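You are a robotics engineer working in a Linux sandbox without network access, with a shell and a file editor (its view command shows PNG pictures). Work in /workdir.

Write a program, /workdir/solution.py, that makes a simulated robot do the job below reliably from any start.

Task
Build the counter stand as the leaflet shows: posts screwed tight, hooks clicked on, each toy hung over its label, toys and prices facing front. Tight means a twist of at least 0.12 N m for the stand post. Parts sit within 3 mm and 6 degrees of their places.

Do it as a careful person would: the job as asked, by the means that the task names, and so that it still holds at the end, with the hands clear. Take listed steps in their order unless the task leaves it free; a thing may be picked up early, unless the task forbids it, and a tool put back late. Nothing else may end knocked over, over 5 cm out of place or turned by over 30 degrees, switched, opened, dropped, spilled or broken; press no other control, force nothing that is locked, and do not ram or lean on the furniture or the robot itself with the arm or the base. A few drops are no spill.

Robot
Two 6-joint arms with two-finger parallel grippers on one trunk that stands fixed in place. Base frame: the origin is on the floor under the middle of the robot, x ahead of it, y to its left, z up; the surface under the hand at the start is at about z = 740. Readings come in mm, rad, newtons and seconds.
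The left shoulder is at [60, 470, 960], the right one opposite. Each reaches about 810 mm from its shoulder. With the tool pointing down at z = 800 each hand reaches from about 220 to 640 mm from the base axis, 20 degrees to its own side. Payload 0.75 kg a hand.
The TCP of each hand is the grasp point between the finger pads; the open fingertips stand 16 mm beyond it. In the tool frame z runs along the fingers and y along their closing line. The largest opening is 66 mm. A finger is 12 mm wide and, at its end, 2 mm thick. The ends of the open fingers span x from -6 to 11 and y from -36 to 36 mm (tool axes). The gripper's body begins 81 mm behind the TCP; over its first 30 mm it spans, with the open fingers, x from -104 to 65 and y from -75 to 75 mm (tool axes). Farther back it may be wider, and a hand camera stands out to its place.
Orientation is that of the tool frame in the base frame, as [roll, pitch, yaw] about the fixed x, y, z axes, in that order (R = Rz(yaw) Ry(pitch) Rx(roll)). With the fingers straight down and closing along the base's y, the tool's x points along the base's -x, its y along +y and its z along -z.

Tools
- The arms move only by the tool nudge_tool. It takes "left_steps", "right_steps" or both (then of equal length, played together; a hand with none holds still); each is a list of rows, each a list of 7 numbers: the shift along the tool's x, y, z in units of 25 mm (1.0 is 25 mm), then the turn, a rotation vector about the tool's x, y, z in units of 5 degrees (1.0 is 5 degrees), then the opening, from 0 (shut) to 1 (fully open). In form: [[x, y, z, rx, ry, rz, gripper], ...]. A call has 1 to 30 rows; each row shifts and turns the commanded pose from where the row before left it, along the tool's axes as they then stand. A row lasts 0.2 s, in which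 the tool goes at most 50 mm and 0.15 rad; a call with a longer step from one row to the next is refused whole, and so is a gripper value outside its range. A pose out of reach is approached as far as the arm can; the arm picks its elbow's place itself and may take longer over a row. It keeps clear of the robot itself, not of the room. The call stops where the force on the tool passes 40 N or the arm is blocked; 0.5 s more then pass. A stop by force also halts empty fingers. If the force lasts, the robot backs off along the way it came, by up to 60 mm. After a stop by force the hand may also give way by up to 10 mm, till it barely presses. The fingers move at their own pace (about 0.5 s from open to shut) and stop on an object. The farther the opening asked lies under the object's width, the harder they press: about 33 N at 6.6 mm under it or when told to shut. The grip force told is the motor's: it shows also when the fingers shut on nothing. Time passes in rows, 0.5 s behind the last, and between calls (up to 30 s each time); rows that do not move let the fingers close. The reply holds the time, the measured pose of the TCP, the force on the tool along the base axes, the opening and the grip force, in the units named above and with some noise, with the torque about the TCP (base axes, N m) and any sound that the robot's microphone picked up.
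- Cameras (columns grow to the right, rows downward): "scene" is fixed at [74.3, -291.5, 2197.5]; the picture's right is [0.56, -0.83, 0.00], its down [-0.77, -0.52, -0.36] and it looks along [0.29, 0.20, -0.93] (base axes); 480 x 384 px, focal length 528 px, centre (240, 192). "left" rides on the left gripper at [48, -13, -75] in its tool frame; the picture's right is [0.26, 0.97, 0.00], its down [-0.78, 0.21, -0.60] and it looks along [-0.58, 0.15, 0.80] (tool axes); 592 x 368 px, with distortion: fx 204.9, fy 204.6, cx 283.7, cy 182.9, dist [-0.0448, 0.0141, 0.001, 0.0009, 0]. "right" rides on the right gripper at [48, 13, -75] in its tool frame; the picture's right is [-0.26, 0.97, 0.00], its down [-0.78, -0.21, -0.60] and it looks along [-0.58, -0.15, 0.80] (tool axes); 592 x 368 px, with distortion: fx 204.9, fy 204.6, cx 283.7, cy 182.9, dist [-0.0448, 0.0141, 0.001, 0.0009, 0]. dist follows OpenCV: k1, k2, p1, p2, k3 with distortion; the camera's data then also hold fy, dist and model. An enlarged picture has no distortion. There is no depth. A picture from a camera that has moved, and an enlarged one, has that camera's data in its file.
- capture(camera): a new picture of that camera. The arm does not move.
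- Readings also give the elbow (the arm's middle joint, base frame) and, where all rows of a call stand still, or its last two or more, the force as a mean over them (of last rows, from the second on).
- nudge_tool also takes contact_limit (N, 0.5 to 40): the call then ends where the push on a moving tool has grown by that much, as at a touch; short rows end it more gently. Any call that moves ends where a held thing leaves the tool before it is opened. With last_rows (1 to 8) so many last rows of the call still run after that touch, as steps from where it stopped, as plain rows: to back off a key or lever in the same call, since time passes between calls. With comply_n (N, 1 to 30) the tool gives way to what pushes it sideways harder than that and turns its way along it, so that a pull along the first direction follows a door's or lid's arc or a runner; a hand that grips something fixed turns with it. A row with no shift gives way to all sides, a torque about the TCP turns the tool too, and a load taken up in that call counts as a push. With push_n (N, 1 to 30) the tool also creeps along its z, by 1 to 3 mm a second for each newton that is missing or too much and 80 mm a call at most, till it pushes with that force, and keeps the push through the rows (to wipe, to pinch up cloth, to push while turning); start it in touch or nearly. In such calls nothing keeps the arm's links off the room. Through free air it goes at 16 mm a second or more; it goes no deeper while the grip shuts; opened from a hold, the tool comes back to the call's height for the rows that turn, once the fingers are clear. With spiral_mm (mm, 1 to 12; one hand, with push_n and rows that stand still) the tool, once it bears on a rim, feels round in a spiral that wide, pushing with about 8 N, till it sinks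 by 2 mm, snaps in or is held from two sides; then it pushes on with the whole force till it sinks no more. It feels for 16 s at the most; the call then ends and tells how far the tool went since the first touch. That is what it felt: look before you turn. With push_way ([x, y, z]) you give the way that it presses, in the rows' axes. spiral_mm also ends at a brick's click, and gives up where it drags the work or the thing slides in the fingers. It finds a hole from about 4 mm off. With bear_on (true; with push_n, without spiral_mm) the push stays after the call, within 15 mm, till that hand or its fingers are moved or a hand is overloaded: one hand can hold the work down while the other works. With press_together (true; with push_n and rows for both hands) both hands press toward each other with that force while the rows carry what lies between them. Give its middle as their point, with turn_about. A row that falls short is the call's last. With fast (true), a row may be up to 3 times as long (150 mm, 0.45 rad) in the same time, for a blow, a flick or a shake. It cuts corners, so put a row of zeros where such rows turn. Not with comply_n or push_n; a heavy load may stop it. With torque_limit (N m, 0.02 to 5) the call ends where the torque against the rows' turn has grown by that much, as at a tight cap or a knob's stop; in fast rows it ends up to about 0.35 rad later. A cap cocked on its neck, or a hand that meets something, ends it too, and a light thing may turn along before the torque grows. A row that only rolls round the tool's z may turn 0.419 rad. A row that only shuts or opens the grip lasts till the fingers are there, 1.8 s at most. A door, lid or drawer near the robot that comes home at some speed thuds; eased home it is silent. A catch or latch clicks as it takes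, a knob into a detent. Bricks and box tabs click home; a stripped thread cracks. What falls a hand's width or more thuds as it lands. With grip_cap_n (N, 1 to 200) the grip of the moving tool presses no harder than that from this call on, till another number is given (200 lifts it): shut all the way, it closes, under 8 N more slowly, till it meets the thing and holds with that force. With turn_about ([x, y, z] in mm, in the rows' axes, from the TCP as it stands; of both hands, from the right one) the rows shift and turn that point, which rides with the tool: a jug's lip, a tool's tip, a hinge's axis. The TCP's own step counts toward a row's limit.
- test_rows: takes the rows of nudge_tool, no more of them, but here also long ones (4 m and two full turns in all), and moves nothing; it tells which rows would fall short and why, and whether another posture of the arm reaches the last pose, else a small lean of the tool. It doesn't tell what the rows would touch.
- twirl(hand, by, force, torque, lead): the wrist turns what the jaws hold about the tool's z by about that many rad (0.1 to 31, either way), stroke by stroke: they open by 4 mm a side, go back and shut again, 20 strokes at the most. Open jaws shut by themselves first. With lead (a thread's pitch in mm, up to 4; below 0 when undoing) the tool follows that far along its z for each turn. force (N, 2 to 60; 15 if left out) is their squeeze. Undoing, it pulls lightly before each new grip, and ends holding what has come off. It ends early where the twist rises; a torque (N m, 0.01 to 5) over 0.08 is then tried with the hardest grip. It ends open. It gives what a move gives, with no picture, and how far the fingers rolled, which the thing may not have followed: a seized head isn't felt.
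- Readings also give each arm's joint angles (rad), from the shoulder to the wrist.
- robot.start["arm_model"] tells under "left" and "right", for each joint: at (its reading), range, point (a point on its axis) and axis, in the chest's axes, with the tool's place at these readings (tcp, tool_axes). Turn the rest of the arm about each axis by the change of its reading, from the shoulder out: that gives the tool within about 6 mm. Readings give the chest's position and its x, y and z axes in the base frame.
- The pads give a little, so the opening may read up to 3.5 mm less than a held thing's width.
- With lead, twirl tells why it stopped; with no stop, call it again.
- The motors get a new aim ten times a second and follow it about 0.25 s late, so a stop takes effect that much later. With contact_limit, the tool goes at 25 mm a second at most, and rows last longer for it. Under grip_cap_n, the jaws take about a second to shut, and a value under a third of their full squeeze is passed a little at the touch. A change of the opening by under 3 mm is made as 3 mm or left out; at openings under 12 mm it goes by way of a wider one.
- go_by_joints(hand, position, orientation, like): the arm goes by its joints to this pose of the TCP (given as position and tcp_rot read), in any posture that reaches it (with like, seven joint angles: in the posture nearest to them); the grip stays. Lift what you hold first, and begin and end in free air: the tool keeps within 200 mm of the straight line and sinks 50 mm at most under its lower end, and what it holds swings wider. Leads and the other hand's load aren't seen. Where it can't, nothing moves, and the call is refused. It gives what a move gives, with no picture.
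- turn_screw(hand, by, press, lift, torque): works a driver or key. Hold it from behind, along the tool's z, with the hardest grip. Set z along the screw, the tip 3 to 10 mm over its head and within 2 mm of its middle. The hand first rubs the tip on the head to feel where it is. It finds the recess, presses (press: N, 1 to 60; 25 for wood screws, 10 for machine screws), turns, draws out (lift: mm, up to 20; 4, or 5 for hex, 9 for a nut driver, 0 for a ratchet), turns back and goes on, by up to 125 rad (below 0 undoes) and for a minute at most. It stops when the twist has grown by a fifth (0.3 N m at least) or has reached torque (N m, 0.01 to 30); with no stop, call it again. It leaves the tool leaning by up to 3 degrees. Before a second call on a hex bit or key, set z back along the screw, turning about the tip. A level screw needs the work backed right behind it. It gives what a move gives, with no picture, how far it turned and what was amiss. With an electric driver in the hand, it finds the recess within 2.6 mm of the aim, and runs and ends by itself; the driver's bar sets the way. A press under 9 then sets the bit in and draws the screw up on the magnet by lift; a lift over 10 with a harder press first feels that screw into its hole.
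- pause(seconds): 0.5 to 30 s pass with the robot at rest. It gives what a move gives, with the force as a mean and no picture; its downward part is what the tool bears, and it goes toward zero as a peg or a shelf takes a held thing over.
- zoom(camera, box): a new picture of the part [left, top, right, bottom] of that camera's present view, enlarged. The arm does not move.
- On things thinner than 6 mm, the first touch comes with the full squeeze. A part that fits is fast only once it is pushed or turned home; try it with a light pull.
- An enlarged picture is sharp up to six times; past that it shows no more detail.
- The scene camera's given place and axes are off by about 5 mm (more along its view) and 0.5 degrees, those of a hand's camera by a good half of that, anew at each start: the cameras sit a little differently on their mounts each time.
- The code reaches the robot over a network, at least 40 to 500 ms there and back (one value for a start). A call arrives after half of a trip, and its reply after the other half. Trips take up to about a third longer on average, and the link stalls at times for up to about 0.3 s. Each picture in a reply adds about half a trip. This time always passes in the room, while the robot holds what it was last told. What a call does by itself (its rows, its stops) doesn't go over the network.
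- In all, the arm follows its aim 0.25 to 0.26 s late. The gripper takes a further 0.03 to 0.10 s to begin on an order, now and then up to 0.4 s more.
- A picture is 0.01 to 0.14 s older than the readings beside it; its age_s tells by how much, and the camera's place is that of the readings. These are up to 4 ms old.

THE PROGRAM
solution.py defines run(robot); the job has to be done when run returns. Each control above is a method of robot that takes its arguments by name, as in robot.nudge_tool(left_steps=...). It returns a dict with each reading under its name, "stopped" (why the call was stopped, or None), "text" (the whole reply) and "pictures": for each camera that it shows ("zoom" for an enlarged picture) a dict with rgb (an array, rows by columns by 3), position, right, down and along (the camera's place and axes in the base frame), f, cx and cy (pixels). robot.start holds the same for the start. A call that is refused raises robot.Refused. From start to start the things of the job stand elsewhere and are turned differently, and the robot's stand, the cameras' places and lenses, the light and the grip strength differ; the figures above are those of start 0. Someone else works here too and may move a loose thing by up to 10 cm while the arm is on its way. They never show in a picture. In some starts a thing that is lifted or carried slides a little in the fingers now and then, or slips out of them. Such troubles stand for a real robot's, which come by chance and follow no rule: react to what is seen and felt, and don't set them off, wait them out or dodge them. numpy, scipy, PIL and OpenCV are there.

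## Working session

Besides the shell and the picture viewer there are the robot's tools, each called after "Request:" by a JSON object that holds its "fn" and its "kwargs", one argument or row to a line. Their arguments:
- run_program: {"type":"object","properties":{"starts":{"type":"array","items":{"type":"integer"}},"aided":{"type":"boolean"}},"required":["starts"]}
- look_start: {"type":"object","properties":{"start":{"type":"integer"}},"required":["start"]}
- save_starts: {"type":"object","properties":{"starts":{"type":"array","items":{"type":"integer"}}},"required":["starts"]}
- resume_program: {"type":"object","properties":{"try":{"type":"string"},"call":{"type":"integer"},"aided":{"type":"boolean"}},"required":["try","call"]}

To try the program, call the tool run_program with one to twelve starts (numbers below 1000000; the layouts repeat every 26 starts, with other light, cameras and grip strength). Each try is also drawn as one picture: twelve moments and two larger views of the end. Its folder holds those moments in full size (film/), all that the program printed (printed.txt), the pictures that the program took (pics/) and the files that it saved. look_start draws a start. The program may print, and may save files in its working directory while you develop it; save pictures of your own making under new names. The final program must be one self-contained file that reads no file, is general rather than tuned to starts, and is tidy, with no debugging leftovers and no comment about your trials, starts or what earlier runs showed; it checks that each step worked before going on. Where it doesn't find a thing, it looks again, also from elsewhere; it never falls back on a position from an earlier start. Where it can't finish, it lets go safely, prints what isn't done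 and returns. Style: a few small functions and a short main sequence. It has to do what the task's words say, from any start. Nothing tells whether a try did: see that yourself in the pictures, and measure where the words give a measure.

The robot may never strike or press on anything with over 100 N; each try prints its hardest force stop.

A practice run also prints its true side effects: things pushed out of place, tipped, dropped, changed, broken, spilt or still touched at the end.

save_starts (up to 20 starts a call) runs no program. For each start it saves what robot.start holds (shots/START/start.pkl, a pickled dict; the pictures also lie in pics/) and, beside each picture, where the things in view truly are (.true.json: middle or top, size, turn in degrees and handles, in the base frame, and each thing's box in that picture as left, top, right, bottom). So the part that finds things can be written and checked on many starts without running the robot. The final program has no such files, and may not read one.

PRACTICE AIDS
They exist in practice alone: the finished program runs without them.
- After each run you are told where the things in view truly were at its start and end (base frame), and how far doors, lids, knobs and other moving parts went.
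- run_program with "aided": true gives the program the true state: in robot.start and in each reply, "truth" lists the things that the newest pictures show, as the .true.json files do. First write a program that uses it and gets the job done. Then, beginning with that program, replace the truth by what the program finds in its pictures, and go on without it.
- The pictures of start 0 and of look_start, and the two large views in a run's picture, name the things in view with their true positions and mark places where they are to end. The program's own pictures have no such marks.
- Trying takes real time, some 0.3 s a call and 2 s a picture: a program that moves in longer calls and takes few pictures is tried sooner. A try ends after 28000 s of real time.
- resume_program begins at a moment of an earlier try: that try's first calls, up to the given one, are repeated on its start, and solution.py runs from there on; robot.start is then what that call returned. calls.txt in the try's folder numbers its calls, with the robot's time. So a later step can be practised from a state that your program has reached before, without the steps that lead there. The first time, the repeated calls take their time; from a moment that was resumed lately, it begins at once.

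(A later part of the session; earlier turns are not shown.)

```bash
cd /workdir && cat src/80*
```

```text
# --------------------------------------------------------------------------------- picking, handing over, setting in

NUDGE = scatter((1.5, 1.5, 0), (0, 0, 0.4))


def pick_costs(world, part, obstacles):
    """The cost of each grip on a part that lies on the table, by arm, skew, turn and grip, and the tool poses."""
    kind, skews = part.kind, part.kind.skews[:, None, None]
    tips = part.pose @ kind.grips @ pose(8 * Z)
    tools = tips @ pose(turn=skews[..., None] * (X if kind is CARDS else tips[..., 2, :3])) @ pose(-8 * Z)
    steps = [tools @ BACK, tools @ pose(-20 * Z), tools, pose(40 * Z) @ tools]
    costs = np.array([arm.effort(steps, obstacles, opening_for(kind.widths + 16 * abs(skews))) for arm in world.arms])
    return costs + kind.costs + (2 if kind is CARDS else 8) * abs(skews), tools


def seat_costs(arm, part, grips, widths, least=0.8):
    """The cost of setting a part into its seat with each of some grips."""
    tools, obstacles = [step @ grips for step in part.way(25)], arm.world.obstacles(part)
    return arm.effort(tools + [tools[-1] @ BACK], obstacles, opening_for(widths), least)


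def costs_to_go(world, part):
    """For each arm and grip, the least cost of getting the part into its seat, by handovers if need be."""
    kind = part.kind
    costs = np.array([seat_costs(arm, part, kind.grips, kind.widths).min(0) for arm in world.arms])
    costs += np.where(kind.costs < MAKESHIFT, kind.costs, np.inf)
    for _ in range(3):
        costs = np.minimum(costs, (kind.handovers + costs[::-1, None]).min(2))
    return costs


def reach_for(arm, body, grip, opening):
    """Brings the open fingers round a body, looking on the way whether it is still there."""
    world = arm.world
    arm.open_to(opening)
    arm.travel(arm.solve(body.pose @ grip @ BACK))
    body.loosen(NUDGE, pose(body.middle))
    for back in (45, 18):
        arm.settle(body.pose @ grip @ pose(-back * Z), within=back / 12)
        seen = world.look(arm.camera, (body.pose @ grip)[:3, 3], 75, body)[0] or world.glimpse(body)
        if not seen and body is not arm.other.held:
            body.known = False
            raise Mishap(f"the {body.name} is not where it was")
    arm.settle(body.pose @ grip, within=1.8)


def close_on(arm, part, grip, width):
    arm.grip(0)
    note('GRIP', part.name, width, arm.width, arm.squeeze)  # DEV
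    if not 0.9 * width - 2 < arm.width < width + 7:
        part.known = part is arm.other.held
        let_go(arm, width)
        raise Mishap(f"the fingers missed the {part.name}")
    part.put(arm.tool, inv(grip), scatter((2.5, 1, 2.5), (3, 4, 3)), arm.tool.pose)
    arm.held = part


def let_go(arm, width=0):
    arm.held = None
    arm.grip(opening_for(max(width, arm.width + 1)))
    arm.glide(arm.tool.pose @ BACK, free=False)


def is_buried(world, part):
    others = [(other.shape, other.pose) for other in world.parts if other.known and other is not part]
    return clearance(moved(drop_way(12, 18, 24, 30) @ part.pose, part.kind.balls), others).min() < -2


def lift(arm, part):
    """Takes a part clear: back out of its seat, out from under what leans on it, or else straight up."""
    world = arm.world
    if part.lag(0) < 20:
        for step in part.way(10)[-2::-1]:
            if part.lag(-1) < norm((step - part.way()[-1])[:3, 3]):
                arm.glide(pose((step - part.pose)[:3, 3]) @ arm.tool.pose, 8, free=False)
        return
    if is_buried(world, part):
        shifts = np.linspace(0.2, 1, 9)[:, None, None] * (75 * compass(16) + 10 * Z)
        gaps = clearance(moved(pose(shifts) @ part.pose, part.kind.balls), world.things(part), 10)
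        costs = arm.effort(pose(shifts) @ arm.tool.pose, arm.obstacles(), arm.width) - gaps.sum(0)
        note('PULL', costs)  # DEV
        if costs.min() < np.inf:
            arm.glide(pose(shifts[-1, costs.argmin()]) @ arm.tool.pose, 8, free=False)
    arm.glide(pose(40 * Z) @ arm.tool.pose, free=False)


def pick(world, part, later):
    """Picks a part up, minding what each arm and grip will cost `later`. Returns the arm."""
    if not part.known:
        locate(world, part)
    kind, (costs, tools) = part.kind, pick_costs(world, part, world.obstacles())
    costs += np.broadcast_to(later, (2, len(kind.widths)))[:, None, None]
    side, skew, turn, grip = np.unravel_index((costs + part.tries * RANDOM.random(costs.shape)).argmin(), costs.shape)
    note('PICK', part.name, side, skew, turn, grip, costs.min().round(1), np.isfinite(costs).sum(), kind.grips[0, grip, :3, 3], kind.grips[0, grip, :3, 2])  # DEV
    if costs.min() == np.inf:
        raise NoWay(f"no hand gets at the {part.name}")
    arm, angle, width = world.arms[side], kind.skews[skew], kind.widths[grip]
    arm.other.park()
    reach_for(arm, part, inv(part.pose) @ tools[skew, turn, grip], opening_for(width + 16 * abs(angle)))
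    if angle and kind is CARDS:
        arm.glide(arm.tool.pose @ pose(50 * abs(angle) * np.sign(arm.tool.pose[2, 1]) * Y))
    close_on(arm, part, kind.grips[turn, grip], width)
    lift(arm, part)
    return arm


def meeting(giver, part, grip, width):
    """The giver's joint angles at which the other hand best takes the part with this grip, and the cost."""
    taker, count = giver.other, 2500
    places = RANDOM.uniform((300, -160, 860), (520, 160, 1120), (count, 3))
    gives = facing(places, RANDOM.normal((0.3, -giver.sign, -0.3), 0.6, (count, 3)), RANDOM.normal(0, 1, (count, 3)))
    takes = gives @ part.local @ grip
    ease = np.minimum(leeway(giver.solve(gives)), leeway(taker.solve(takes)))
    gives, takes = (tools[np.argsort(-ease)[:250]] for tools in (gives, takes))
    obstacles = giver.world.obstacles(part)
    costs = giver.effort([gives, gives @ BACK], obstacles, giver.width, 22) + gives[:, 2, 3] / 100
    costs += taker.effort([takes, takes @ BACK], obstacles, width, 22)
    costs += np.where(clearance(moved(gives, giver.load()), obstacles) > 22, 0, np.inf)
    costs += norm(giver.solve(gives) - giver.joints, axis=1) / 4
    return giver.solve(gives[costs.argmin()]), costs.min()


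def hand_over(giver, part):
    world, taker, kind = giver.world, giver.other, part.kind
    costs = kind.handover_costs(inv(part.local), giver.width) + costs_to_go(world, part)[world.arms.index(taker)]
    options = []
    for turn, grip in zip(*np.unravel_index(np.argsort(costs, axis=None)[:12], costs.shape)):
        joints, cost = meeting(giver, part, kind.grips[turn, grip], kind.widths[grip])
        options.append((cost + costs[turn, grip], joints, kind.grips[turn, grip], kind.widths[grip]))
    cost, joints, grip, width = min(options, key=lambda option: option[0])
    note('HANDOVER', part.name, costs.min().round(1), np.array([o[0] for o in options]).round(), grip[:3, 3], grip[:3, 2])  # DEV
    if cost == np.inf:
        raise NoWay(f"the {part.name} cannot be handed over")
    taker.park()
    giver.travel(joints)
    _, closing, ahead, place = (part.pose @ grip)[:3].T
    examine(giver, part, [part.middle], closing * np.sign(closing @ (taker.tool.pose[:3, 3] - place)) - ahead)
    reach_for(taker, part, grip, opening_for(width))
    close_on(taker, part, inv(part.pose) @ taker.tool.pose, width)
    let_go(giver)
    return taker


def examine(arm, part, spots, way, tools=()):
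    """Measures how a part lies in the fingers, from where the other hand is not in the way of some tool poses."""
    world, kept_free = arm.world, [shape for tool in tools for shape in arm.shapes(arm.solve(tool))]
    for looseness in (1, 3, 9):
        part.loosen(looseness * scatter((3, 0.3, 3), (1, 6, 1)), arm.tool.pose)
        world.view(arm.other, np.array(spots), way, 120 + part.shape.radius, kept_free)
        if any([world.look(hand.camera, part.middle, part.shape.radius + 25, part)[0] for hand in (arm.other, arm)]):
            return
        way = unit(way) + RANDOM.normal(0, 0.5, 3)
    put_down(arm, part)
    raise Mishap(f"the {part.name} does not show in the fingers")


def resting_poses(arm, part, count=30000):
    """Random poses on the table, with their costs, in which a held part nearly rests and the hand stays above it."""
    tilts = RANDOM.normal(0, (1, 1, 0), (800, 3)) * RANDOM.uniform(-0.1, 1, (800, 1)).clip(0)
    rests = RANDOM.integers(min(len(part.shape.rests), 2 if part.kind is CARDS else 3), size=len(tilts))
    places, hand = pose(turn=tilts) @ part.shape.rests[rests], hand_balls(opening_for(arm.width + 8))
    places[:, 2, 3] += arm.world.base.pose[2, 3] + 1 - apply(places, np.vstack(part.shape.ends))[..., 2].min(1)
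    clear = clearance(moved(places @ inv(part.local), hand), FURNITURE[:1]) > 0
    costs = np.where(clear, 10 * norm(tilts, axis=1) + 3 * rests, np.inf)
    chosen, yaws = RANDOM.choice(np.argsort(costs)[:30], count), RANDOM.uniform(0, 2 * np.pi, (count, 1))
    places = pose(RANDOM.uniform((230, -520, 0), (780, 660, 0), (count, 3)), yaws * Z) @ places[chosen]
    in_reach = leeway(arm.solve(places @ inv(part.local))) > 0.15
    return places[in_reach], costs[chosen][in_reach]


def put_down(arm, part, reserved=()):
    """Lays a part on a free spot of the table."""
    world, balls, (places, costs) = arm.world, part.kind.balls, resting_poses(arm, part)
    things = [*world.things(part), *world.stand_to_be(world.base.pose), *reserved]
    for every, count in ((len(balls) // 8, 1500), (2, 500)):
        gaps = clearance(moved(places, balls[::every]), things + FURNITURE[1:] + world.brinks, 45)
        kept = np.argsort(np.where(gaps > 5, costs - gaps / 3, np.inf))[:count]
        places, costs, gaps = places[kept], costs[kept], gaps[kept]
    tools, opening = places @ inv(part.local), opening_for(arm.width + 8)
    costs += np.where(gaps > 5, -gaps / 3, np.inf)
    costs += arm.effort([pose(50 * Z) @ tools, tools, tools @ BACK], FURNITURE + things, opening, 0)
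    if costs.min() == np.inf:
        raise NoWay(f"there is no room to put the {part.name} down")
    note('DOWN', part.name, np.isfinite(costs).sum(), costs.min().round(1), gaps[costs.argmin()].round(), places[costs.argmin(), :3, 3].round(), places[costs.argmin(), 2, :3].round(2))  # DEV
    arm.other.park()
    arm.travel(arm.solve(pose(50 * Z) @ tools[costs.argmin()]))
    arm.glide(tools[costs.argmin()], 6, free=False)
    part.hang_on(None)
    let_go(arm)
    part.loosen(scatter(3, 2), pose(part.middle))
    part.known = world.glimpse(part)


def carry_to_seat(arm, part):
    """Brings a held part before its seat, by handovers if need be. Returns the arm that then holds it."""
    world, turns = arm.world, part.kind.turns
    for _ in range(6):
        costs = seat_costs(arm, part, turns @ inv(part.local), arm.width, -1)
        note('SEAT', costs.min().round(1))  # DEV
        if costs.min() == np.inf or part.kind.cost_of(inv(part.local)) >= MAKESHIFT:
            arm = hand_over(arm, part)
            continue
        part.relabel(inv(turns[costs.argmin()]))
        arm.other.park()
        arm.travel(arm.solve(part.way(25)[0] @ inv(part.local)))
        tools, front = part.way() @ inv(part.local), [0, -0.7 * arm.sign, 0.4] - world.base.pose[:3, 1]
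        examine(arm, part, apply(part.way()[0], part.kind.spots), front, [tools[0], tools[-1], tools[-1] @ BACK])
        if seat_costs(arm, part, inv(part.local)[None], arm.width, -1) < np.inf:
            return arm
    raise Mishap(f"no grip gets the {part.name} to its seat")


def line_up(arm, part):
    """Brings a held part, by sight, to where its way into the seat begins."""
    world, spots = arm.world, part.kind.spots
    world.base.loosen(NUDGE)
    if not world.glimpse(world.base):
        raise Mishap("the base is not where it was")
    for cameras in ([arm.other.camera, world.scene], [arm.other.camera, arm.camera, world.scene]):
        for spot, camera in itertools.product(apply(part.way()[0], spots), cameras):
            world.look(camera, spot, 70, part, *part.mates)
        arm.settle(part.way()[0] @ inv(part.local), apply(part.local, spots))


def lag_at(arm, part, step):
    """Looks how far a held part lags behind a step of its way."""
    part.loosen(scatter((3, 0.3, 3), (1, 3, 1)), arm.tool.pose)
    arm.world.base.loosen(NUDGE / 4)
    for camera in (arm.other.camera, arm.camera):
        arm.world.look(camera, part.middle, part.shape.radius + 25, part, *part.mates)
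    note('STEP', step, misfit(part), arm.force)  # DEV
    return part.lag(step)


def slide_in(arm, part):
    """Slides a part home. Where it sticks, it is coaxed on by pushing and wiggling."""
    kind = part.kind
    for step, ahead in enumerate(unit(np.diff(part.way()[:, :3, 3], axis=0)), 1):
        arm.glide(part.way()[step] @ inv(part.local), 5, free=False)
        forces = [kind.force, kind.force / 2]
        while (lag := lag_at(arm, part, step)) > kind.jam / 2 and forces:
            arm.press(forces.pop() * ahead, apply(part.pose, kind.spots.mean(0)), 2)
        if lag > kind.jam:
            return


def leave_in_seat(arm, part):
    """Lets go of a part that is in far enough to drop home, and else takes it back out. Returns whether it was in."""
    if part.lag(-1 if part.kind is CARDS else 1) > part.kind.jam:
        lift(arm, part)
        return False
    part.take_as_seated()
    let_go(arm)
    return True


def set_in(arm, part):
    for _ in range(3):
        line_up(arm, part)
        slide_in(arm, part)
        if leave_in_seat(arm, part):
            return
    raise Mishap(f"the {part.name} jams")


def looks_seated(world, part, slack):
    """Looks, from several sides if need be, whether a part sits in its seat. None if it does not show at all."""
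    radius, verdict = part.shape.radius, None
    for way in (None, (0.5, -1, 0.5), (-0.5, -1, 0.7), (0, -1, 0.3)):
        part.loosen(scatter(2, 100 / radius), pose(part.middle))
        world.base.loosen(NUDGE)
        if way:
            arm = world.free_arm(part.middle)
            arm.other.park()
            world.view(arm, part.middle, world.base.pose[:3, :3] @ way, 140 + radius)
        seen = [world.look(arm.camera, part.middle, radius + 40, *part.mates, part)[-1] for arm in world.arms
                if arm.camera.covers(part.middle) and norm(arm.camera.pose[:3, 3] - part.middle) < 300 + radius]
        if any(seen) and (verdict := part.sits(slack)):
            break
    return verdict


def check_seated(world, part):
    if not (verdict := looks_seated(world, part, part.kind.slack)):
        part.hang_on(None)
        part.known, part.done = verdict is not None, False
        raise Mishap(f"the {part.name} does not sit in its seat")


def recover(arm, dropped):
    """After a mishap, frees a hand from the stand, and notes it if the part that it held is gone."""
    if part := arm.held:
        at_seat = part.lag(0) < 15
        if dropped or arm.width < 0.9 * part.kind.widths.min() - 2:
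            part.hang_on(None)
            arm.held, part.known = None, at_seat
            if at_seat:
                part.take_as_seated()
        elif at_seat:
            leave_in_seat(arm, part)
    if not arm.held and arm.opening == 0:
        arm.grip(opening_for(arm.width))


def attempt(world, step, *arguments):
    """Whether a step worked. If not, the empty hands draw back and what may have moved is no longer trusted."""
    try:
        step(world, *arguments)
        return True
    except (Mishap, ValueError, IndexError, cv2.error) as mishap:
        print("Mishap:", mishap)
        if not isinstance(mishap, Mishap): note('CRASH', traceback.format_exc())  # DEV
        dropped = "left the tool" in str(mishap)
        note('MISHAP', mishap, [arm.width for arm in world.arms])  # DEV
    for arm in world.arms:
        with contextlib.suppress(Mishap):
            recover(arm, dropped)
    for arm in 2 * sorted(world.arms, key=lambda arm: arm.held is not None):
        with contextlib.suppress(Mishap):
            arm.park()
    with contextlib.suppress(Mishap):
        locate(world, world.base)
    return False
```

```bash
cd /workdir && cat src/85* src/87* src/90*; cat build.py; cat dev/e1.py
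```

```text
# ------------------------------------------------------------------------------------------- screwing and clicking

THREAD = 3 * 2 * np.pi
BIT = 6 * DEG
SHAFT, FOOT = 20, 28
OPENINGS = {SHAFT: 33, FOOT: 37}


def longest_swing(arm, post, width):
    """Tool poses, given from the base, of the longest clockwise swing round a post where it is so wide."""
    orbit = post.seat @ pose(turn=-np.arange(120)[:, None, None] * BIT * Z) @ POSTS.grips[0, POSTS.widths == width]
    tools, obstacles = post.host.pose @ orbit, arm.world.obstacles(post)
    fine = arm.effort([tools[:-1], tools[1:], tools[1:] @ BACK], obstacles, OPENINGS[width], 1.5) < np.inf
    runs = np.array(list(itertools.accumulate(fine, lambda run, good: (run + 1) * good, initial=0 * fine[0])))
    end, grip = np.unravel_index(runs.argmax(), runs.shape)
    return orbit[end + 1 - runs.max():end + 1, grip][:36]


def reach_round(world, post, width):
    """Brings the hand that can swing the farthest round a post. Returns its arm and the swing."""
    arm, swing = max(((arm, longest_swing(arm, post, width)) for arm in world.arms), key=lambda pair: len(pair[1]))
    note('SWING', width, len(swing), arm.side, swing[:1, 2, 3].round(), round(turn_of(post.pose)[2] / DEG))  # DEV
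    if len(swing) < 3:
        raise NoWay("no hand has room to turn the post")
    arm.other.park()
    reach_for(arm, world.base, swing[0], OPENINGS[width])
    return arm, swing


def stroke(arm, post, swing, width):
    """Grips a post, turns it through a swing and goes back. Returns the width, twist and squeeze at the far end."""
    base = post.host
    arm.settle(base.pose @ swing[0], within=1.8)
    arm.grip(0)
    arm.follow(np.vstack([arm.goal, arm.solve(base.pose @ swing[1:])]), 25, free=False)
    felt = arm.width, arm.moment[2], arm.squeeze
    note('FELT', round(post.turned / DEG), *felt)  # DEV
    arm.grip(OPENINGS[width])
    base.loosen(4 * NUDGE, post.pose)
    arm.world.glimpse(base)
    arm.follow(np.vstack([arm.joints, arm.solve(base.pose @ swing[-2::-1])]), free=False)
    return felt


def tighten(arm, post, swing, width):
    """Makes short strokes till the fingers are felt to slip on the post. Returns how hard they squeezed."""
    middle, felt = max(len(swing) // 2 - 2, 0), np.zeros((0, 3))
    arm.follow(np.vstack([arm.joints, arm.solve(post.host.pose @ swing[:middle + 1])]), free=False)
    for _ in range(20):
        felt = np.vstack([felt, stroke(arm, post, swing[middle:middle + 4], width)])
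        felt = felt[felt[:, 0] > width - 1.8]
        if len(felt) >= 7 and felt[-5:, 1].mean() > 0.07:
            break
    arm.glide(arm.tool.pose @ BACK, free=False)
    if len(felt) < 7:
        raise Mishap("the fingers lose the post")
    return felt[:, 2].mean()


def screw_tight(world, post):
    """Screws a post down by its shaft. Weak fingers slip there too soon, so they finish at its wider foot."""
    arm, swing = reach_round(world, post, SHAFT)
    for _ in range(int((THREAD - post.turned) / BIT / (len(swing) - 1)) + 4):
        if post.turned < THREAD and stroke(arm, post, swing, SHAFT)[0] > 0.6 * SHAFT:
            post.turned += (len(swing) - 1) * BIT
    if tighten(arm, post, swing, SHAFT) < 24:
        try:
            arm, swing = reach_round(world, post, FOOT)
            tighten(arm, post, swing, FOOT)
        except NoWay:
            print("No hand gets at the foot of a post, so it may not be quite tight.")
    if post.turned < THREAD or not looks_seated(world, post, 2.6):
        post.turned = min(post.turned, THREAD / 3)
        raise Mishap("the post is not down on the base")


def click_on(world, hook):
    """Pushes a hook's clip straight down with the shut fingertips, till it is heard to snap."""
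    leans = pose(turn=box(*2 * [np.arange(-45, 46, 15) * DEG], [0]))[:, None]
    ways = np.vstack(pose(3 * Z) @ leans @ facing(0 * Z, -Z, compass(4)) @ pose((-3.5, 0, -15.5)))
    tools = hook.pose @ ways
    costs = np.array([arm.effort(drop_way(40, 7)[:, None] @ tools, world.obstacles(), 0)
                      for arm in world.arms]) + 8 * tools[:, 2, 2]
    if costs.min() == np.inf:
        raise NoWay("no hand gets at the hook's clip")
    side, way = np.unravel_index(costs.argmin(), costs.shape)
    arm, way = world.arms[side], ways[way]
    arm.other.park()
    arm.grip(0)
    arm.travel(arm.solve(pose(40 * Z) @ hook.pose @ way))
    for force in (17, 22, 27):
        arm.settle(pose(10 * Z) @ hook.pose @ way, within=2)
        world.look(arm.camera, hook.pose[:3, 3], 70, hook.host, hook)
        arm.settle(pose(6 * Z) @ hook.pose @ way)
        arm.glide(pose(-2 * Z) @ hook.pose @ way, 5, free=False)
        arm.press(-force * Z, hook.pose[:3, 3], 0.7)
        note('PUSH', force, arm.force, 'snap' in world.heard)  # DEV
        arm.glide(pose(40 * Z) @ hook.pose @ way, free=False)
        if "snap" in world.heard:
            return
    raise Mishap("the hook does not click on")


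# ----------------------------------------------------------------------------------- making room, moving the base

def pull_of(stud, shift):
    """How the base, which rubs on the table, moves when it is pulled a little way by a stud."""
    turn = np.cross(stud, shift) / (stud @ stud + 170 ** 2)
    return screw(np.r_[shift - np.cross(turn, stud), turn])


HANDLES = box(STUDS, [42], [0])
PULLS = np.array([pull_of(stud, 25 * way) for way in compass(16) for stud in HANDLES])
RIM = Shape([box(both(192), both(68), (0, 4))]).balls(14) + [0, 0, 4, 0]
WRISTS_AT_HEADER = box(both(174), [42], [411])


def reach_to(bases, points):
    """How far points of the base are from the nearer shoulder."""
    return norm(apply(bases, points)[..., None, :] - SHOULDERS, axis=-1).min(-1)


def bad_for_posts(bases):
    """How far, in mm, poses of the base are from facing the robot with both studs in easy reach."""
    turn = np.arctan2(bases[..., 1, 1], bases[..., 0, 1])
    excess = [170 * abs(turn) - 35, 460 - bases[..., 0, 3], reach_to(bases, HANDLES).max(-1) - 700]
    return norm(np.maximum(excess, 0), axis=0)


def bad_for_header(bases):
    return 3 * np.maximum(reach_to(bases, WRISTS_AT_HEADER).min(-1) - 565, 0)


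def awkwardness(bases):
    return np.hypot(bad_for_posts(bases), bad_for_header(bases))


def set_aside(world, part, reserved=()):
    note('ASIDE', part.name, part.middle)  # DEV
    put_down(world.holder(part) or pick(world, part, 0), part, reserved)
    locate(world, part)


def withdraw(world):
    """Empties the hands and takes them away from the table."""
    for arm in world.arms:
        if arm.held:
            put_down(arm, arm.held)
        arm.park()


def clear_away(world, part, reserved=()):
    if not any(attempt(world, set_aside, part, reserved) for _ in range(2)):
        attempt(world, withdraw)


def make_room(world, bases):
    """Sets aside the parts that the base would meet in these poses, and those that the stand would bar off."""
    swept, stand = [(BASE, base) for base in bases[1:]], world.stand_to_be(bases[-1])[1:]
    fixtures = world.obstacles(world.base, *world.parts)
    for part in sorted(world.loose_parts, key=lambda part: (is_buried(world, part), -part.middle[2])):
        balls = moved(part.pose, part.kind.balls)
        costs = pick_costs(world, part, [(part.shape, part.pose), *fixtures, *world.stand_to_be(bases[-1], part)])[0]
        barred_off = costs.min() > 9 + pick_costs(world, part, fixtures)[0].min()
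        if barred_off or clearance(balls, swept) < 3 or clearance(balls, stand) < 15:
            clear_away(world, part, swept + stand)


def plan_tow(world, barred):
    """A row of PULLS that takes the base to a handier place, past the racks and by few loose parts.

    No pull begins near one of the `barred` places.
    """
    fixtures, loose = world.obstacles(world.base, *world.parts)[1:], [(part.shape, part.pose) for part in world.loose_parts]
    bases, costs, plans, cheapest = world.base.pose[None], np.zeros(1), np.zeros((1, 0), "i1"), np.full(128 ** 3, np.inf)
    best, tight = (awkwardness(bases)[0] - 15, []), min(clearance(moved(bases[0], RIM), fixtures) - 1, 0)
    while len(bases):
        old, pull = np.divmod(np.arange(len(bases) * len(PULLS)), len(PULLS))
        before, bases, plans = bases[old], bases[old] @ PULLS[pull], np.c_[plans[old], pull.astype("i1")]
        reach = reach_to(np.array([before, bases]), HANDLES).max(0)
        for place in barred:
            reach[norm(apply(before, HANDLES) - place, axis=2) < 40] = np.inf
        reach = reach[np.arange(len(pull)), pull % 2]
        costs = costs[old] + 1 + 3 * (plans[:, -2:].sum(1) % 2) + np.interp(reach, (700, 770, 771), (0, 3, 999))
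        cells = np.c_[bases[:, :2, 3] / 11, np.arctan2(bases[:, 0, 0], bases[:, 1, 0]) / 0.06].round().astype(int)
        cells, order = cells % 128 @ 128 ** np.arange(3), np.argsort(costs)
        kept = order[np.unique(cells[order], return_index=True)[1]]
        kept = kept[costs[kept] < np.minimum(cheapest[cells[kept]] - 10, best[0])]
        kept = kept[np.argsort(costs[kept] + awkwardness(bases[kept]) / 4)[:1000]]
        if not len(kept):
            break
        cheapest[cells[kept]], bases, plans = costs[kept], bases[kept], plans[kept]
        hard, soft = (clearance(moved(bases, RIM), things) for things in (fixtures, loose))
        costs = costs[kept] + 10 * np.exp(-hard.clip(0) / 5) + 999 * (hard < tight) + 6 * np.exp(-soft.clip(0) / 5)
        totals = costs + awkwardness(bases) + 10 * np.exp(-np.minimum(hard, soft).clip(0) / 15)
        best = min(best, (totals.min(), plans[totals.argmin()].tolist()))
    return best[1]


def towed(base, pulls):
    return np.array(list(itertools.accumulate(PULLS[pulls], np.matmul, initial=base.pose)))


def drag(arm, tools, ways):
    """Lifts the held end of the base a little and takes it along, pulling harder where the other end has to slide."""
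    joints = arm.solve(pose(5 * Z) @ tools)
    torques = levers(arm.poses(joints), tools[:, :3, 3])[0] @ (4 * Z + 3 * ways)[..., None]
    arm.follow(np.vstack([arm.goal, joints + torques[..., 0] / STIFFNESS]), 10, free=False)
    arm.glide(pose((tools[0, 2, 3] - arm.tool.pose[2, 3]) * Z) @ arm.tool.pose, 5, free=False)


def tow(world, pulls):
    """Takes the base by a stud, or by the post on it, and makes the first few of some pulls."""
    base, post = world.base, world.parts[pulls[0] % 2]
    bases = towed(base, list(itertools.takewhile(lambda pull: pull % 2 == pulls[0] % 2, pulls[:7])))
    height, width, tilts = (50, 20, (20, 35, 50)) if post.done else (8, 8, (30, 36, 45, 60, 75, 90))
    grips = np.array([grip for grip, _, _ in pinches(height * Z, Y, X, tilts, width, depth=width / 2 + 1)])
    # The hand turns a little more clockwise than the base, so that it cannot undo a post.
    handles = bases @ post.seat @ pose(turn=-2 * DEG * np.arange(len(bases))[:, None] * Z)
    tools, opening = handles[:, None] @ np.vstack(POST.turns[:, None] @ grips), opening_for(width + 4)
    costs = np.array([[arm.effort([tools[0] @ BACK, tools[0]], world.obstacles(base, post), opening, 4),
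                       *(arm.effort([a, b, b @ BACK], world.obstacles(*world.stand), opening, 4)
                         for a, b in itertools.pairwise(tools))] for arm in world.arms])
    costs = np.maximum.accumulate(costs, 1)[:, 1:] - np.arange(len(bases) - 1)[:, None] + 2 * tools[0, :, 2, 2]
    note('TOW', pulls[:7], len(pulls), costs.min().round(1), base.pose[:2, 3], round(turn_of(base.pose)[2] / DEG))  # DEV
    if costs.min() == np.inf:
        raise NoWay("no hand gets at the base")
    side, last, grip = np.unravel_index(costs.argmin(), costs.shape)
    arm, tools = world.arms[side], inv(base.pose) @ tools[:last + 2, grip]
    slides = np.diff(bases[:last + 2, :3, 3], axis=0, prepend=bases[:1, :3, 3]) @ bases[last // 2, :3, 0]
    arm.other.park()
    reach_for(arm, base, tools[0], opening)
    arm.grip(0)
    start = arm.tool.pose[:3, 3]
    if arm.width > width - 3.5:
        drag(arm, base.pose @ tools, np.outer(np.tanh(slides / 8), bases[last // 2, :3, 0]))
        base.relabel(inv(bases[0]) @ bases[last + 1])
        base.relabel(pull_of(HANDLES[pulls[0] % 2], (inv(base.pose) @ arm.tool.pose - tools[-1])[:3, 3] * [1, 1, 0]))
        base.loosen(scatter((2, 2, 0), (0, 0, 3)), base.pose @ post.seat)
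    shift = norm(arm.tool.pose[:3, 3] - start)
    let_go(arm, width)
    note('TOWED', last + 1, round(shift), bases[last + 1, :2, 3], round(turn_of(bases[last + 1])[2] / DEG), base.pose[:2, 3], round(turn_of(base.pose)[2] / DEG))  # DEV
    locate(world, base)
    if shift < 8:
        raise Mishap("the base does not come along")


def place_base(world):
    """Tows the base to a handier place, as far as there is room."""
    barred = []
    for _ in range(20):
        if not world.base.known or not (pulls := plan_tow(world, barred)):
            return
        make_room(world, towed(world.base, pulls))
        if not any(attempt(world, tow, pulls) for _ in range(2) if world.base.known):
            barred.append(apply(world.base.pose, HANDLES[pulls[0] % 2]))
# --------------------------------------------------------------------------------------------------------- the job

PATIENCE = 7


def lay_out(world):
    """Lists the things on the table, each part with its seat."""
    part = functools.partial(Part, world.belief)
    base = world.base = Body(world.belief, "base", BASE)
    posts = [part(2, "post", POSTS, base, pose((x, 42, 12))) for x in STUDS]
    bar = part(3, "bar", BARS, base, pose((0, 42, 154)), posts)
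    hooks = [part(4, "hook", HOOKS, bar, pose((x, -11.75, 22), 1.5 * DEG * X)) for x in SLOTS]
    hanging = pose((0, -38, -13), 6 * DEG * X) @ pose(-47 * Z)
    cards = [part(step, "toy card", CARDS, hook, hanging) for step, hook in zip((5, 5, 6, 6), hooks)]
    prices = [part(7, "price holder", PRICES, hook, pose((0, -81.35, 13.2))) for hook in hooks]
    header = part(8, "header", HEADERS, base, pose((0, 42, 208)), [*posts, bar])
    leaflet, *racks = Body(world.belief, "leaflet", LEAFLET), *(Body(world.belief, "rack", rack) for rack in RACKS)
    world.parts = [*posts, bar, *hooks, *cards, *prices, header]
    world.bodies = [base, leaflet, header, bar, *racks, *posts, *cards, *prices, *hooks]


def explore(world):
    world.wanted.update(world.bodies)
    for arm in world.arms:
        with contextlib.suppress(NoWay):
            arm.glide(pose(max(1100 - arm.tool.pose[2, 3], 20) * Z) @ arm.tool.pose, free=False)
    locate(world, world.base)
    calibrate(world, 430, [(-0.3, 0.4, 1), (-0.7, 0.1, 1), (-0.3, 0.8, 1)])
    find(world, [body for body in world.bodies if not body.known])


def next_part(world):
    """The part whose turn it is. Each card is first given to the hook over its label."""
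    hooks, cards = ([part for part in world.parts if part.kind is kind] for kind in (HOOKS, CARDS))
    looks = [card.looks[0] * np.ones(len(hooks)) for card in cards]
    for card, slot in zip(cards, linear_sum_assignment(looks, maximize=True)[1]):
        card.host, card.step = hooks[slot], 5 + slot // 2
    return min((part for part in world.parts if not part.done), default=None, key=lambda part: (
        not world.holder(part), part.step, part.tries // 2, world.bodies.index(part.host)))


def install(world, part):
    """Gets a part from wherever it is into its seat, and fastens it."""
    if not world.base.known:
        locate(world, world.base)
    if part.parent is not part.host:
        arm = carry_to_seat(world.holder(part) or pick(world, part, costs_to_go(world, part)), part)
        world.heard = ""
        set_in(arm, part)
    if not part.turned:
        check_seated(world, part)
    if part.kind is POSTS:
        screw_tight(world, part)
    if part.kind is HOOKS:
        click_on(world, part)
    part.put(part.host, part.seat, scatter((1, 0.3, 0.3), (1.5, 1, 1)) if part.kind is HOOKS else scatter(0.2, 0.15))
    part.done = True


def assemble(world, last_step):
    """Whether all parts up to a step of the leaflet could be put on."""
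    while (part := next_part(world)) and part.step <= last_step:
        if part.tries == PATIENCE:
            return False
        checkpoint(world, str(DBG.n)); note('INSTALL', part.name, world.parts.index(part), part.tries)  # DEV
        if attempt(world, install, part):
            continue
        part.tries += 1
        neighbours = sorted(set(world.loose_parts) - {part}, key=lambda other: norm(other.middle - part.middle))
        if part.tries == 4:
            attempt(world, withdraw)
        elif part in world.loose_parts and part.tries in (3, 5) and neighbours and norm(neighbours[0].middle - part.middle) < 130:
            clear_away(world, neighbours[0])
    return True


def build(world):
    if bad_for_posts(world.base.pose) > 45:
        place_base(world)
    attempt(world, calibrate, 240, [(-1, 0.2, 1), (-0.6, 1, 0.6), (-1, -0.3, 0.5), (0, 0, 1), (-1, 0.5, 0.4)])
    make_room(world, [world.base.pose])
    if assemble(world, 7) and bad_for_header(world.base.pose) > 60:
        place_base(world)
    assemble(world, 8)
    for part in [part for part in world.parts if part.done and part.kind in (CARDS, PRICES)]:
        attempt(world, check_seated, part)
    assemble(world, 8)


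def run(robot):
    world = World(robot)
    lay_out(world)
    if any(attempt(world, explore) for _ in range(3)):
        checkpoint(world, 'seen'); report(world)  # DEV
        build(world)
    any(attempt(world, withdraw) for _ in range(3))
    missing = [part.name for part in world.parts if not part.done]
    print("Not done: " + ", ".join(missing) if missing else "The stand is built.")
import glob,sys
parts=[open(f).read().rstrip('\n') for f in sorted(glob.glob('/workdir/src/*.py'))]
code='\n\n\n'.join(parts)+'\n'
open('/workdir/dev/sol.py','w').write(code)
extra=''.join('\n\n'+open('/workdir/dev/'+f+'.py').read() for f in sys.argv[1:])
open('/workdir/solution.py','w').write(code+extra)
_run=run
def run(robot):
    DBG.limit=1900
    try: _run(robot)
    except Enough: print('ENOUGH',[p.name for p in DBG.world.parts if not p.done])
```

```bash
cd /workdir && ls dev tmp | head -80; cat dev/dbg.py; cat dev/x.py; cat dry; cat lg
```

```text
dev:
__pycache__
dbg.py
det.py
e0.py
e1.py
e10.py
e2.py
e3.py
e4.py
e5.py
e6.py
e7.py
e8.py
e9.py
ex.py
fake.py
k0.py
m0.py
metro.py
sol.py
v0.py
x.py

tmp:
a.jpg
a.png
b.png
brinks.pkl
d1.txt
d2.txt
d_0.txt
d_1.txt
d_10.txt
d_11.txt
d_12.txt
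d_13.txt
d_15.txt
d_16.txt
d_17.txt
d_18.txt
d_19.txt
d_2.txt
d_20.txt
d_21.txt
d_23.txt
d_24.txt
d_25.txt
d_3.txt
d_4.txt
d_5.txt
d_6.txt
d_7.txt
d_8.txt
d_9.txt
det
dry.py
dry_0.png
dry_1.png
dry_10.png
dry_11.png
dry_12.png
dry_13.png
dry_15.png
dry_16.png
dry_17.png
dry_18.png
dry_19.png
dry_2.png
dry_20.png
dry_21.png
dry_23.png
dry_24.png
dry_25.png
dry_3.png
dry_4.png
dry_5.png
dry_6.png
dry_7.png
dry_8.png
# ---- development harness (appended by build.py)
import traceback, pickle, os, time, sys, types, io
np.set_printoptions(precision=2, suppress=True, linewidth=220)
cv2.setNumThreads(1)
class Enough(BaseException): pass
class DBG: limit = 99999; on = False; n = 0; t = 0; name = ''; k = 0; log = None; world = None
def note(*a):
    if DBG.log is None: DBG.log = open('log.txt', 'w'); os.makedirs('fits', exist_ok=True)
    print('[%d %.0fs c%.0f]' % (DBG.n, DBG.t, time.process_time()), *a, file=DBG.log, flush=True)
def draw(pic, items, screens=(), im=None):
    im = pic.rgb[:, :, ::-1].copy() if im is None else im
    for shape, T, col in items:
        P, _ = pic.outline(shape, T, screens, 300)
        for u in pic.project(apply(T, P)): cv2.circle(im, (int(u[0] * 8), int(u[1] * 8)), 6, col, -1, cv2.LINE_AA, 3)
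    return im
def _wrap(cls, name):
    def deco(f):
        old = getattr(cls, name); setattr(cls, name, lambda *a, **k: f(old, *a, **k))
    return deco
@_wrap(World, 'call')
def _(old, self, control, **a):
    DBG.world = self
    r = old(self, control, **a); DBG.n += 1; DBG.t = r.get('t', DBG.t); DBG.reply = r
    if 'truth' in r: DBG.truth = r['truth']
    extra = [l for l in r['text'].split('\n') if not l.startswith(('t:', 'left_', 'right_', 'chest', 'left joints allow', 'right joints allow', 'stops so far'))]
    if DBG.n > DBG.limit: raise Enough
    if control != 'zoom' and extra: note('  TEXT', extra)
    return r
@_wrap(World, 'measure')
def _(old, self, camera, picture, body, *a, **k):
    DBG.name = camera.name[0] + '_' + body.name.replace(' ', '_'); before = body.middle; DBG.on = True
    ok = old(self, camera, picture, body, *a, **k); f = DBG.fit; DBG.on = False
    note('  fit', DBG.name, 'ok' if ok else 'FAIL', 'share %.2f sur %.1f' % (f.share, f.surprise), 'inno', DBG.inno, 'at', body.middle.round(1))
    return ok
@_wrap(Picture, 'fit')
def _(old, self, shape, expected, cov, screens):
    f = DBG.fit = old(self, shape, expected, cov, screens); DBG.k += 1
    if not DBG.on: return f
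    if DBG.log is None: note('')
    m = pose(shape.middle); DBG.inno = (twist_of(inv(expected @ m) @ f.pose @ m) / [1, 1, 1, DEG, DEG, DEG]).round(1)
    im = draw(self, [(shape, expected, (0, 0, 255)), (shape, f.pose, (0, 255, 0))], screens)
    cv2.putText(im, '%d %s %.2f %.0f' % (DBG.n, DBG.name, f.share, f.surprise), (3, 14), 0, .5, (0, 255, 255), 1)
    cv2.imwrite('fits/%04d_%s.jpg' % (DBG.n, DBG.name), im)
    if f.share < 0.6 or f.surprise > 20 or DBG.n < 260: dump(dict(data=dict(rgb=self.rgb, f=self.focal, cx=self.centre[0] + .5, cy=self.centre[1] + .5), shape=shape, expected=expected, cov=cov, screens=screens, fit=f), 'fits/%04d_%s.pkl' % (DBG.n, DBG.name))
    return f
@_wrap(Arm, 'follow')
def _(old, self, path, *a, **k):
    t = DBG.t; old(self, path, *a, **k)
    note('    move', self.side[0], len(path), '%.1fs' % (DBG.t - t), 'tcp', self.tool.pose[:3, 3].round(1), 'miss', (self.tool.pose - self.poses(self.goal)[6])[:3, 3].round(1), 'dq', ((self.joints - self.goal) * 1e3).round(1), 'F', self.force, 'w', self.width)
    if abs(self.joints - self.goal).max() > .09: note('ASTRAY', self.goal, self.joints, [l for l in DBG.reply['text'].split('\n') if not l.startswith((self.other.side, 'chest'))], DBG.reply['stopped'])
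def _named():
    G = globals(); out = {}
    for k, v in G.items():
        if isinstance(v, (Shape, type, types.FunctionType)) and (isinstance(v, Shape) or getattr(v, '__module__', None) == World.__module__): out[k] = v
        elif type(v).__name__ == 'Kind': out[k] = v
        elif isinstance(v, list) and v and isinstance(v[0], Shape): out.update({'%s#%d' % (k, i): x for i, x in enumerate(v)})
    return out
def dump(obj, f):
    ids = {id(v): k for k, v in _named().items()}
    if DBG.world is not None: ids[id(DBG.world.robot)] = '#robot'
    ids.pop(id(None), 0)
    class P(pickle.Pickler):
        def persistent_id(s, o): return ids.get(id(o))
    with open(f, 'wb') as h: P(h).dump(obj)
def undump(f, robot=None):
    names = _named(); names['#robot'] = robot
    class U(pickle.Unpickler):
        def persistent_load(s, k): return names.get(k)
    return U(open(f, 'rb')).load()
def checkpoint(world, tag):
    note('CHECKPOINT', tag); dump((world, DBG.n), 'state_%s.pkl' % tag)
def restore(robot, f):
    world, DBG.n = undump(f, robot); DBG.world = world
    if robot:
        for a in world.arms: a.read(robot.start)
    return world
def shot(w, cam, c, r, name):
    p = w.snap(cam, np.array(c, float), r); cv2.imwrite('%s.png' % name, p.rgb[..., ::-1]); return p
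def keep_plan(w, view):
    cv2.imwrite('plan%d.jpg' % DBG.n, view.rgb[..., ::-1]); l = view.light; view.light = None; dump((view, w), 'plan%d.pkl' % DBG.n); view.light = l
def misfit(self):
    error = inv(self.host.pose @ self.seat @ self.kind.turns) @ self.pose
    error = error[norm(turn_of(error), axis=1).argmin()]
    return ((apply(self.pose, self.kind.spots) - apply(self.pose @ inv(error), self.kind.spots)) @ self.host.pose[:3, :3]).round(1).tolist(), (turn_of(error) / DEG).round(1).tolist()
def report(w):
    import re; sys.path.insert(0, '/workdir'); from truthlib import things
    T = things(int(re.search(r'start(\d+)', os.getcwd())[1]) % 26); off = w.base.middle - [t for t in T if 'base' in t['name']][0]['centre']
    for t in T:
        b = min(w.bodies, key=lambda b: norm(t['centre'] + off - b.middle) + 1e3 * (not b.known)); R = b.pose; e = b.middle - off - t['centre']
        dy = (np.arctan2(R[1, 0], R[0, 0]) / DEG - t['yaw'] + 180) % 360 - 180; dt = np.arccos(R[2, 2].clip(-1, 1)) / DEG - t['tilt']
        bad = norm(e) > 8 or abs(dt) > 6 or (abs(dy) > 8 and len(b.shape.turns) == 1) or ('card' in t['name'] and 'ybgp'[b.looks[0].argmax()] != t['name'][0])
        note('BADBODY' if bad else 'BODY', t['name'], t['centre'], b.name, e.round(), 'tilt', t['tilt'], round(dt), 'dyaw', round(dy))
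    note('MISSING', [b.name for b in w.bodies if not b.known])
#!/bin/bash
cd /workdir; export OMP_NUM_THREADS=1 OPENBLAS_NUM_THREADS=1; rm -f tmp/route_*.pkl
printf '%s\n' "$@" | xargs -P2 -I{} sh -c 'python tmp/dry.py {} > tmp/d_{}.txt 2>&1'
for s in "$@"; do if grep -q Traceback tmp/d_$s.txt; then echo $s; tail -4 tmp/d_$s.txt; break; fi; cat tmp/d_$s.txt; done | sed -E 's/^ +[0-9]+ MISHAP(.*) \[[-0-9.np(), float]*\]$/  M\1/' | uniq -c | sed -E 's/^ +1 //' | cut -c1-${W:-250}
#!/bin/bash
# usage: lg RUN [regex] [width] [from] [to]
d=/workdir/runs/$1; [ -d $d ] || d=$(ls -d /workdir/runs/$1* | head -1)
sed -E -e 's/ +/ /g; s/\[ /[/g; s/\. / /g; s/ \]/]/g; s/-0([] ])/0\1/g; s/^\[([0-9]+) [0-9]+s c[0-9]+\]/\1/; s/ share//; s/ 0.00 sur 0.0 inno.*//' $d/log.txt | awk -v a=${4:-0} -v b=${5:-99999} '$1+0>=a && $1+0<=b' | grep -E "${2:-.}" | cut -c1-${3:-170}
```

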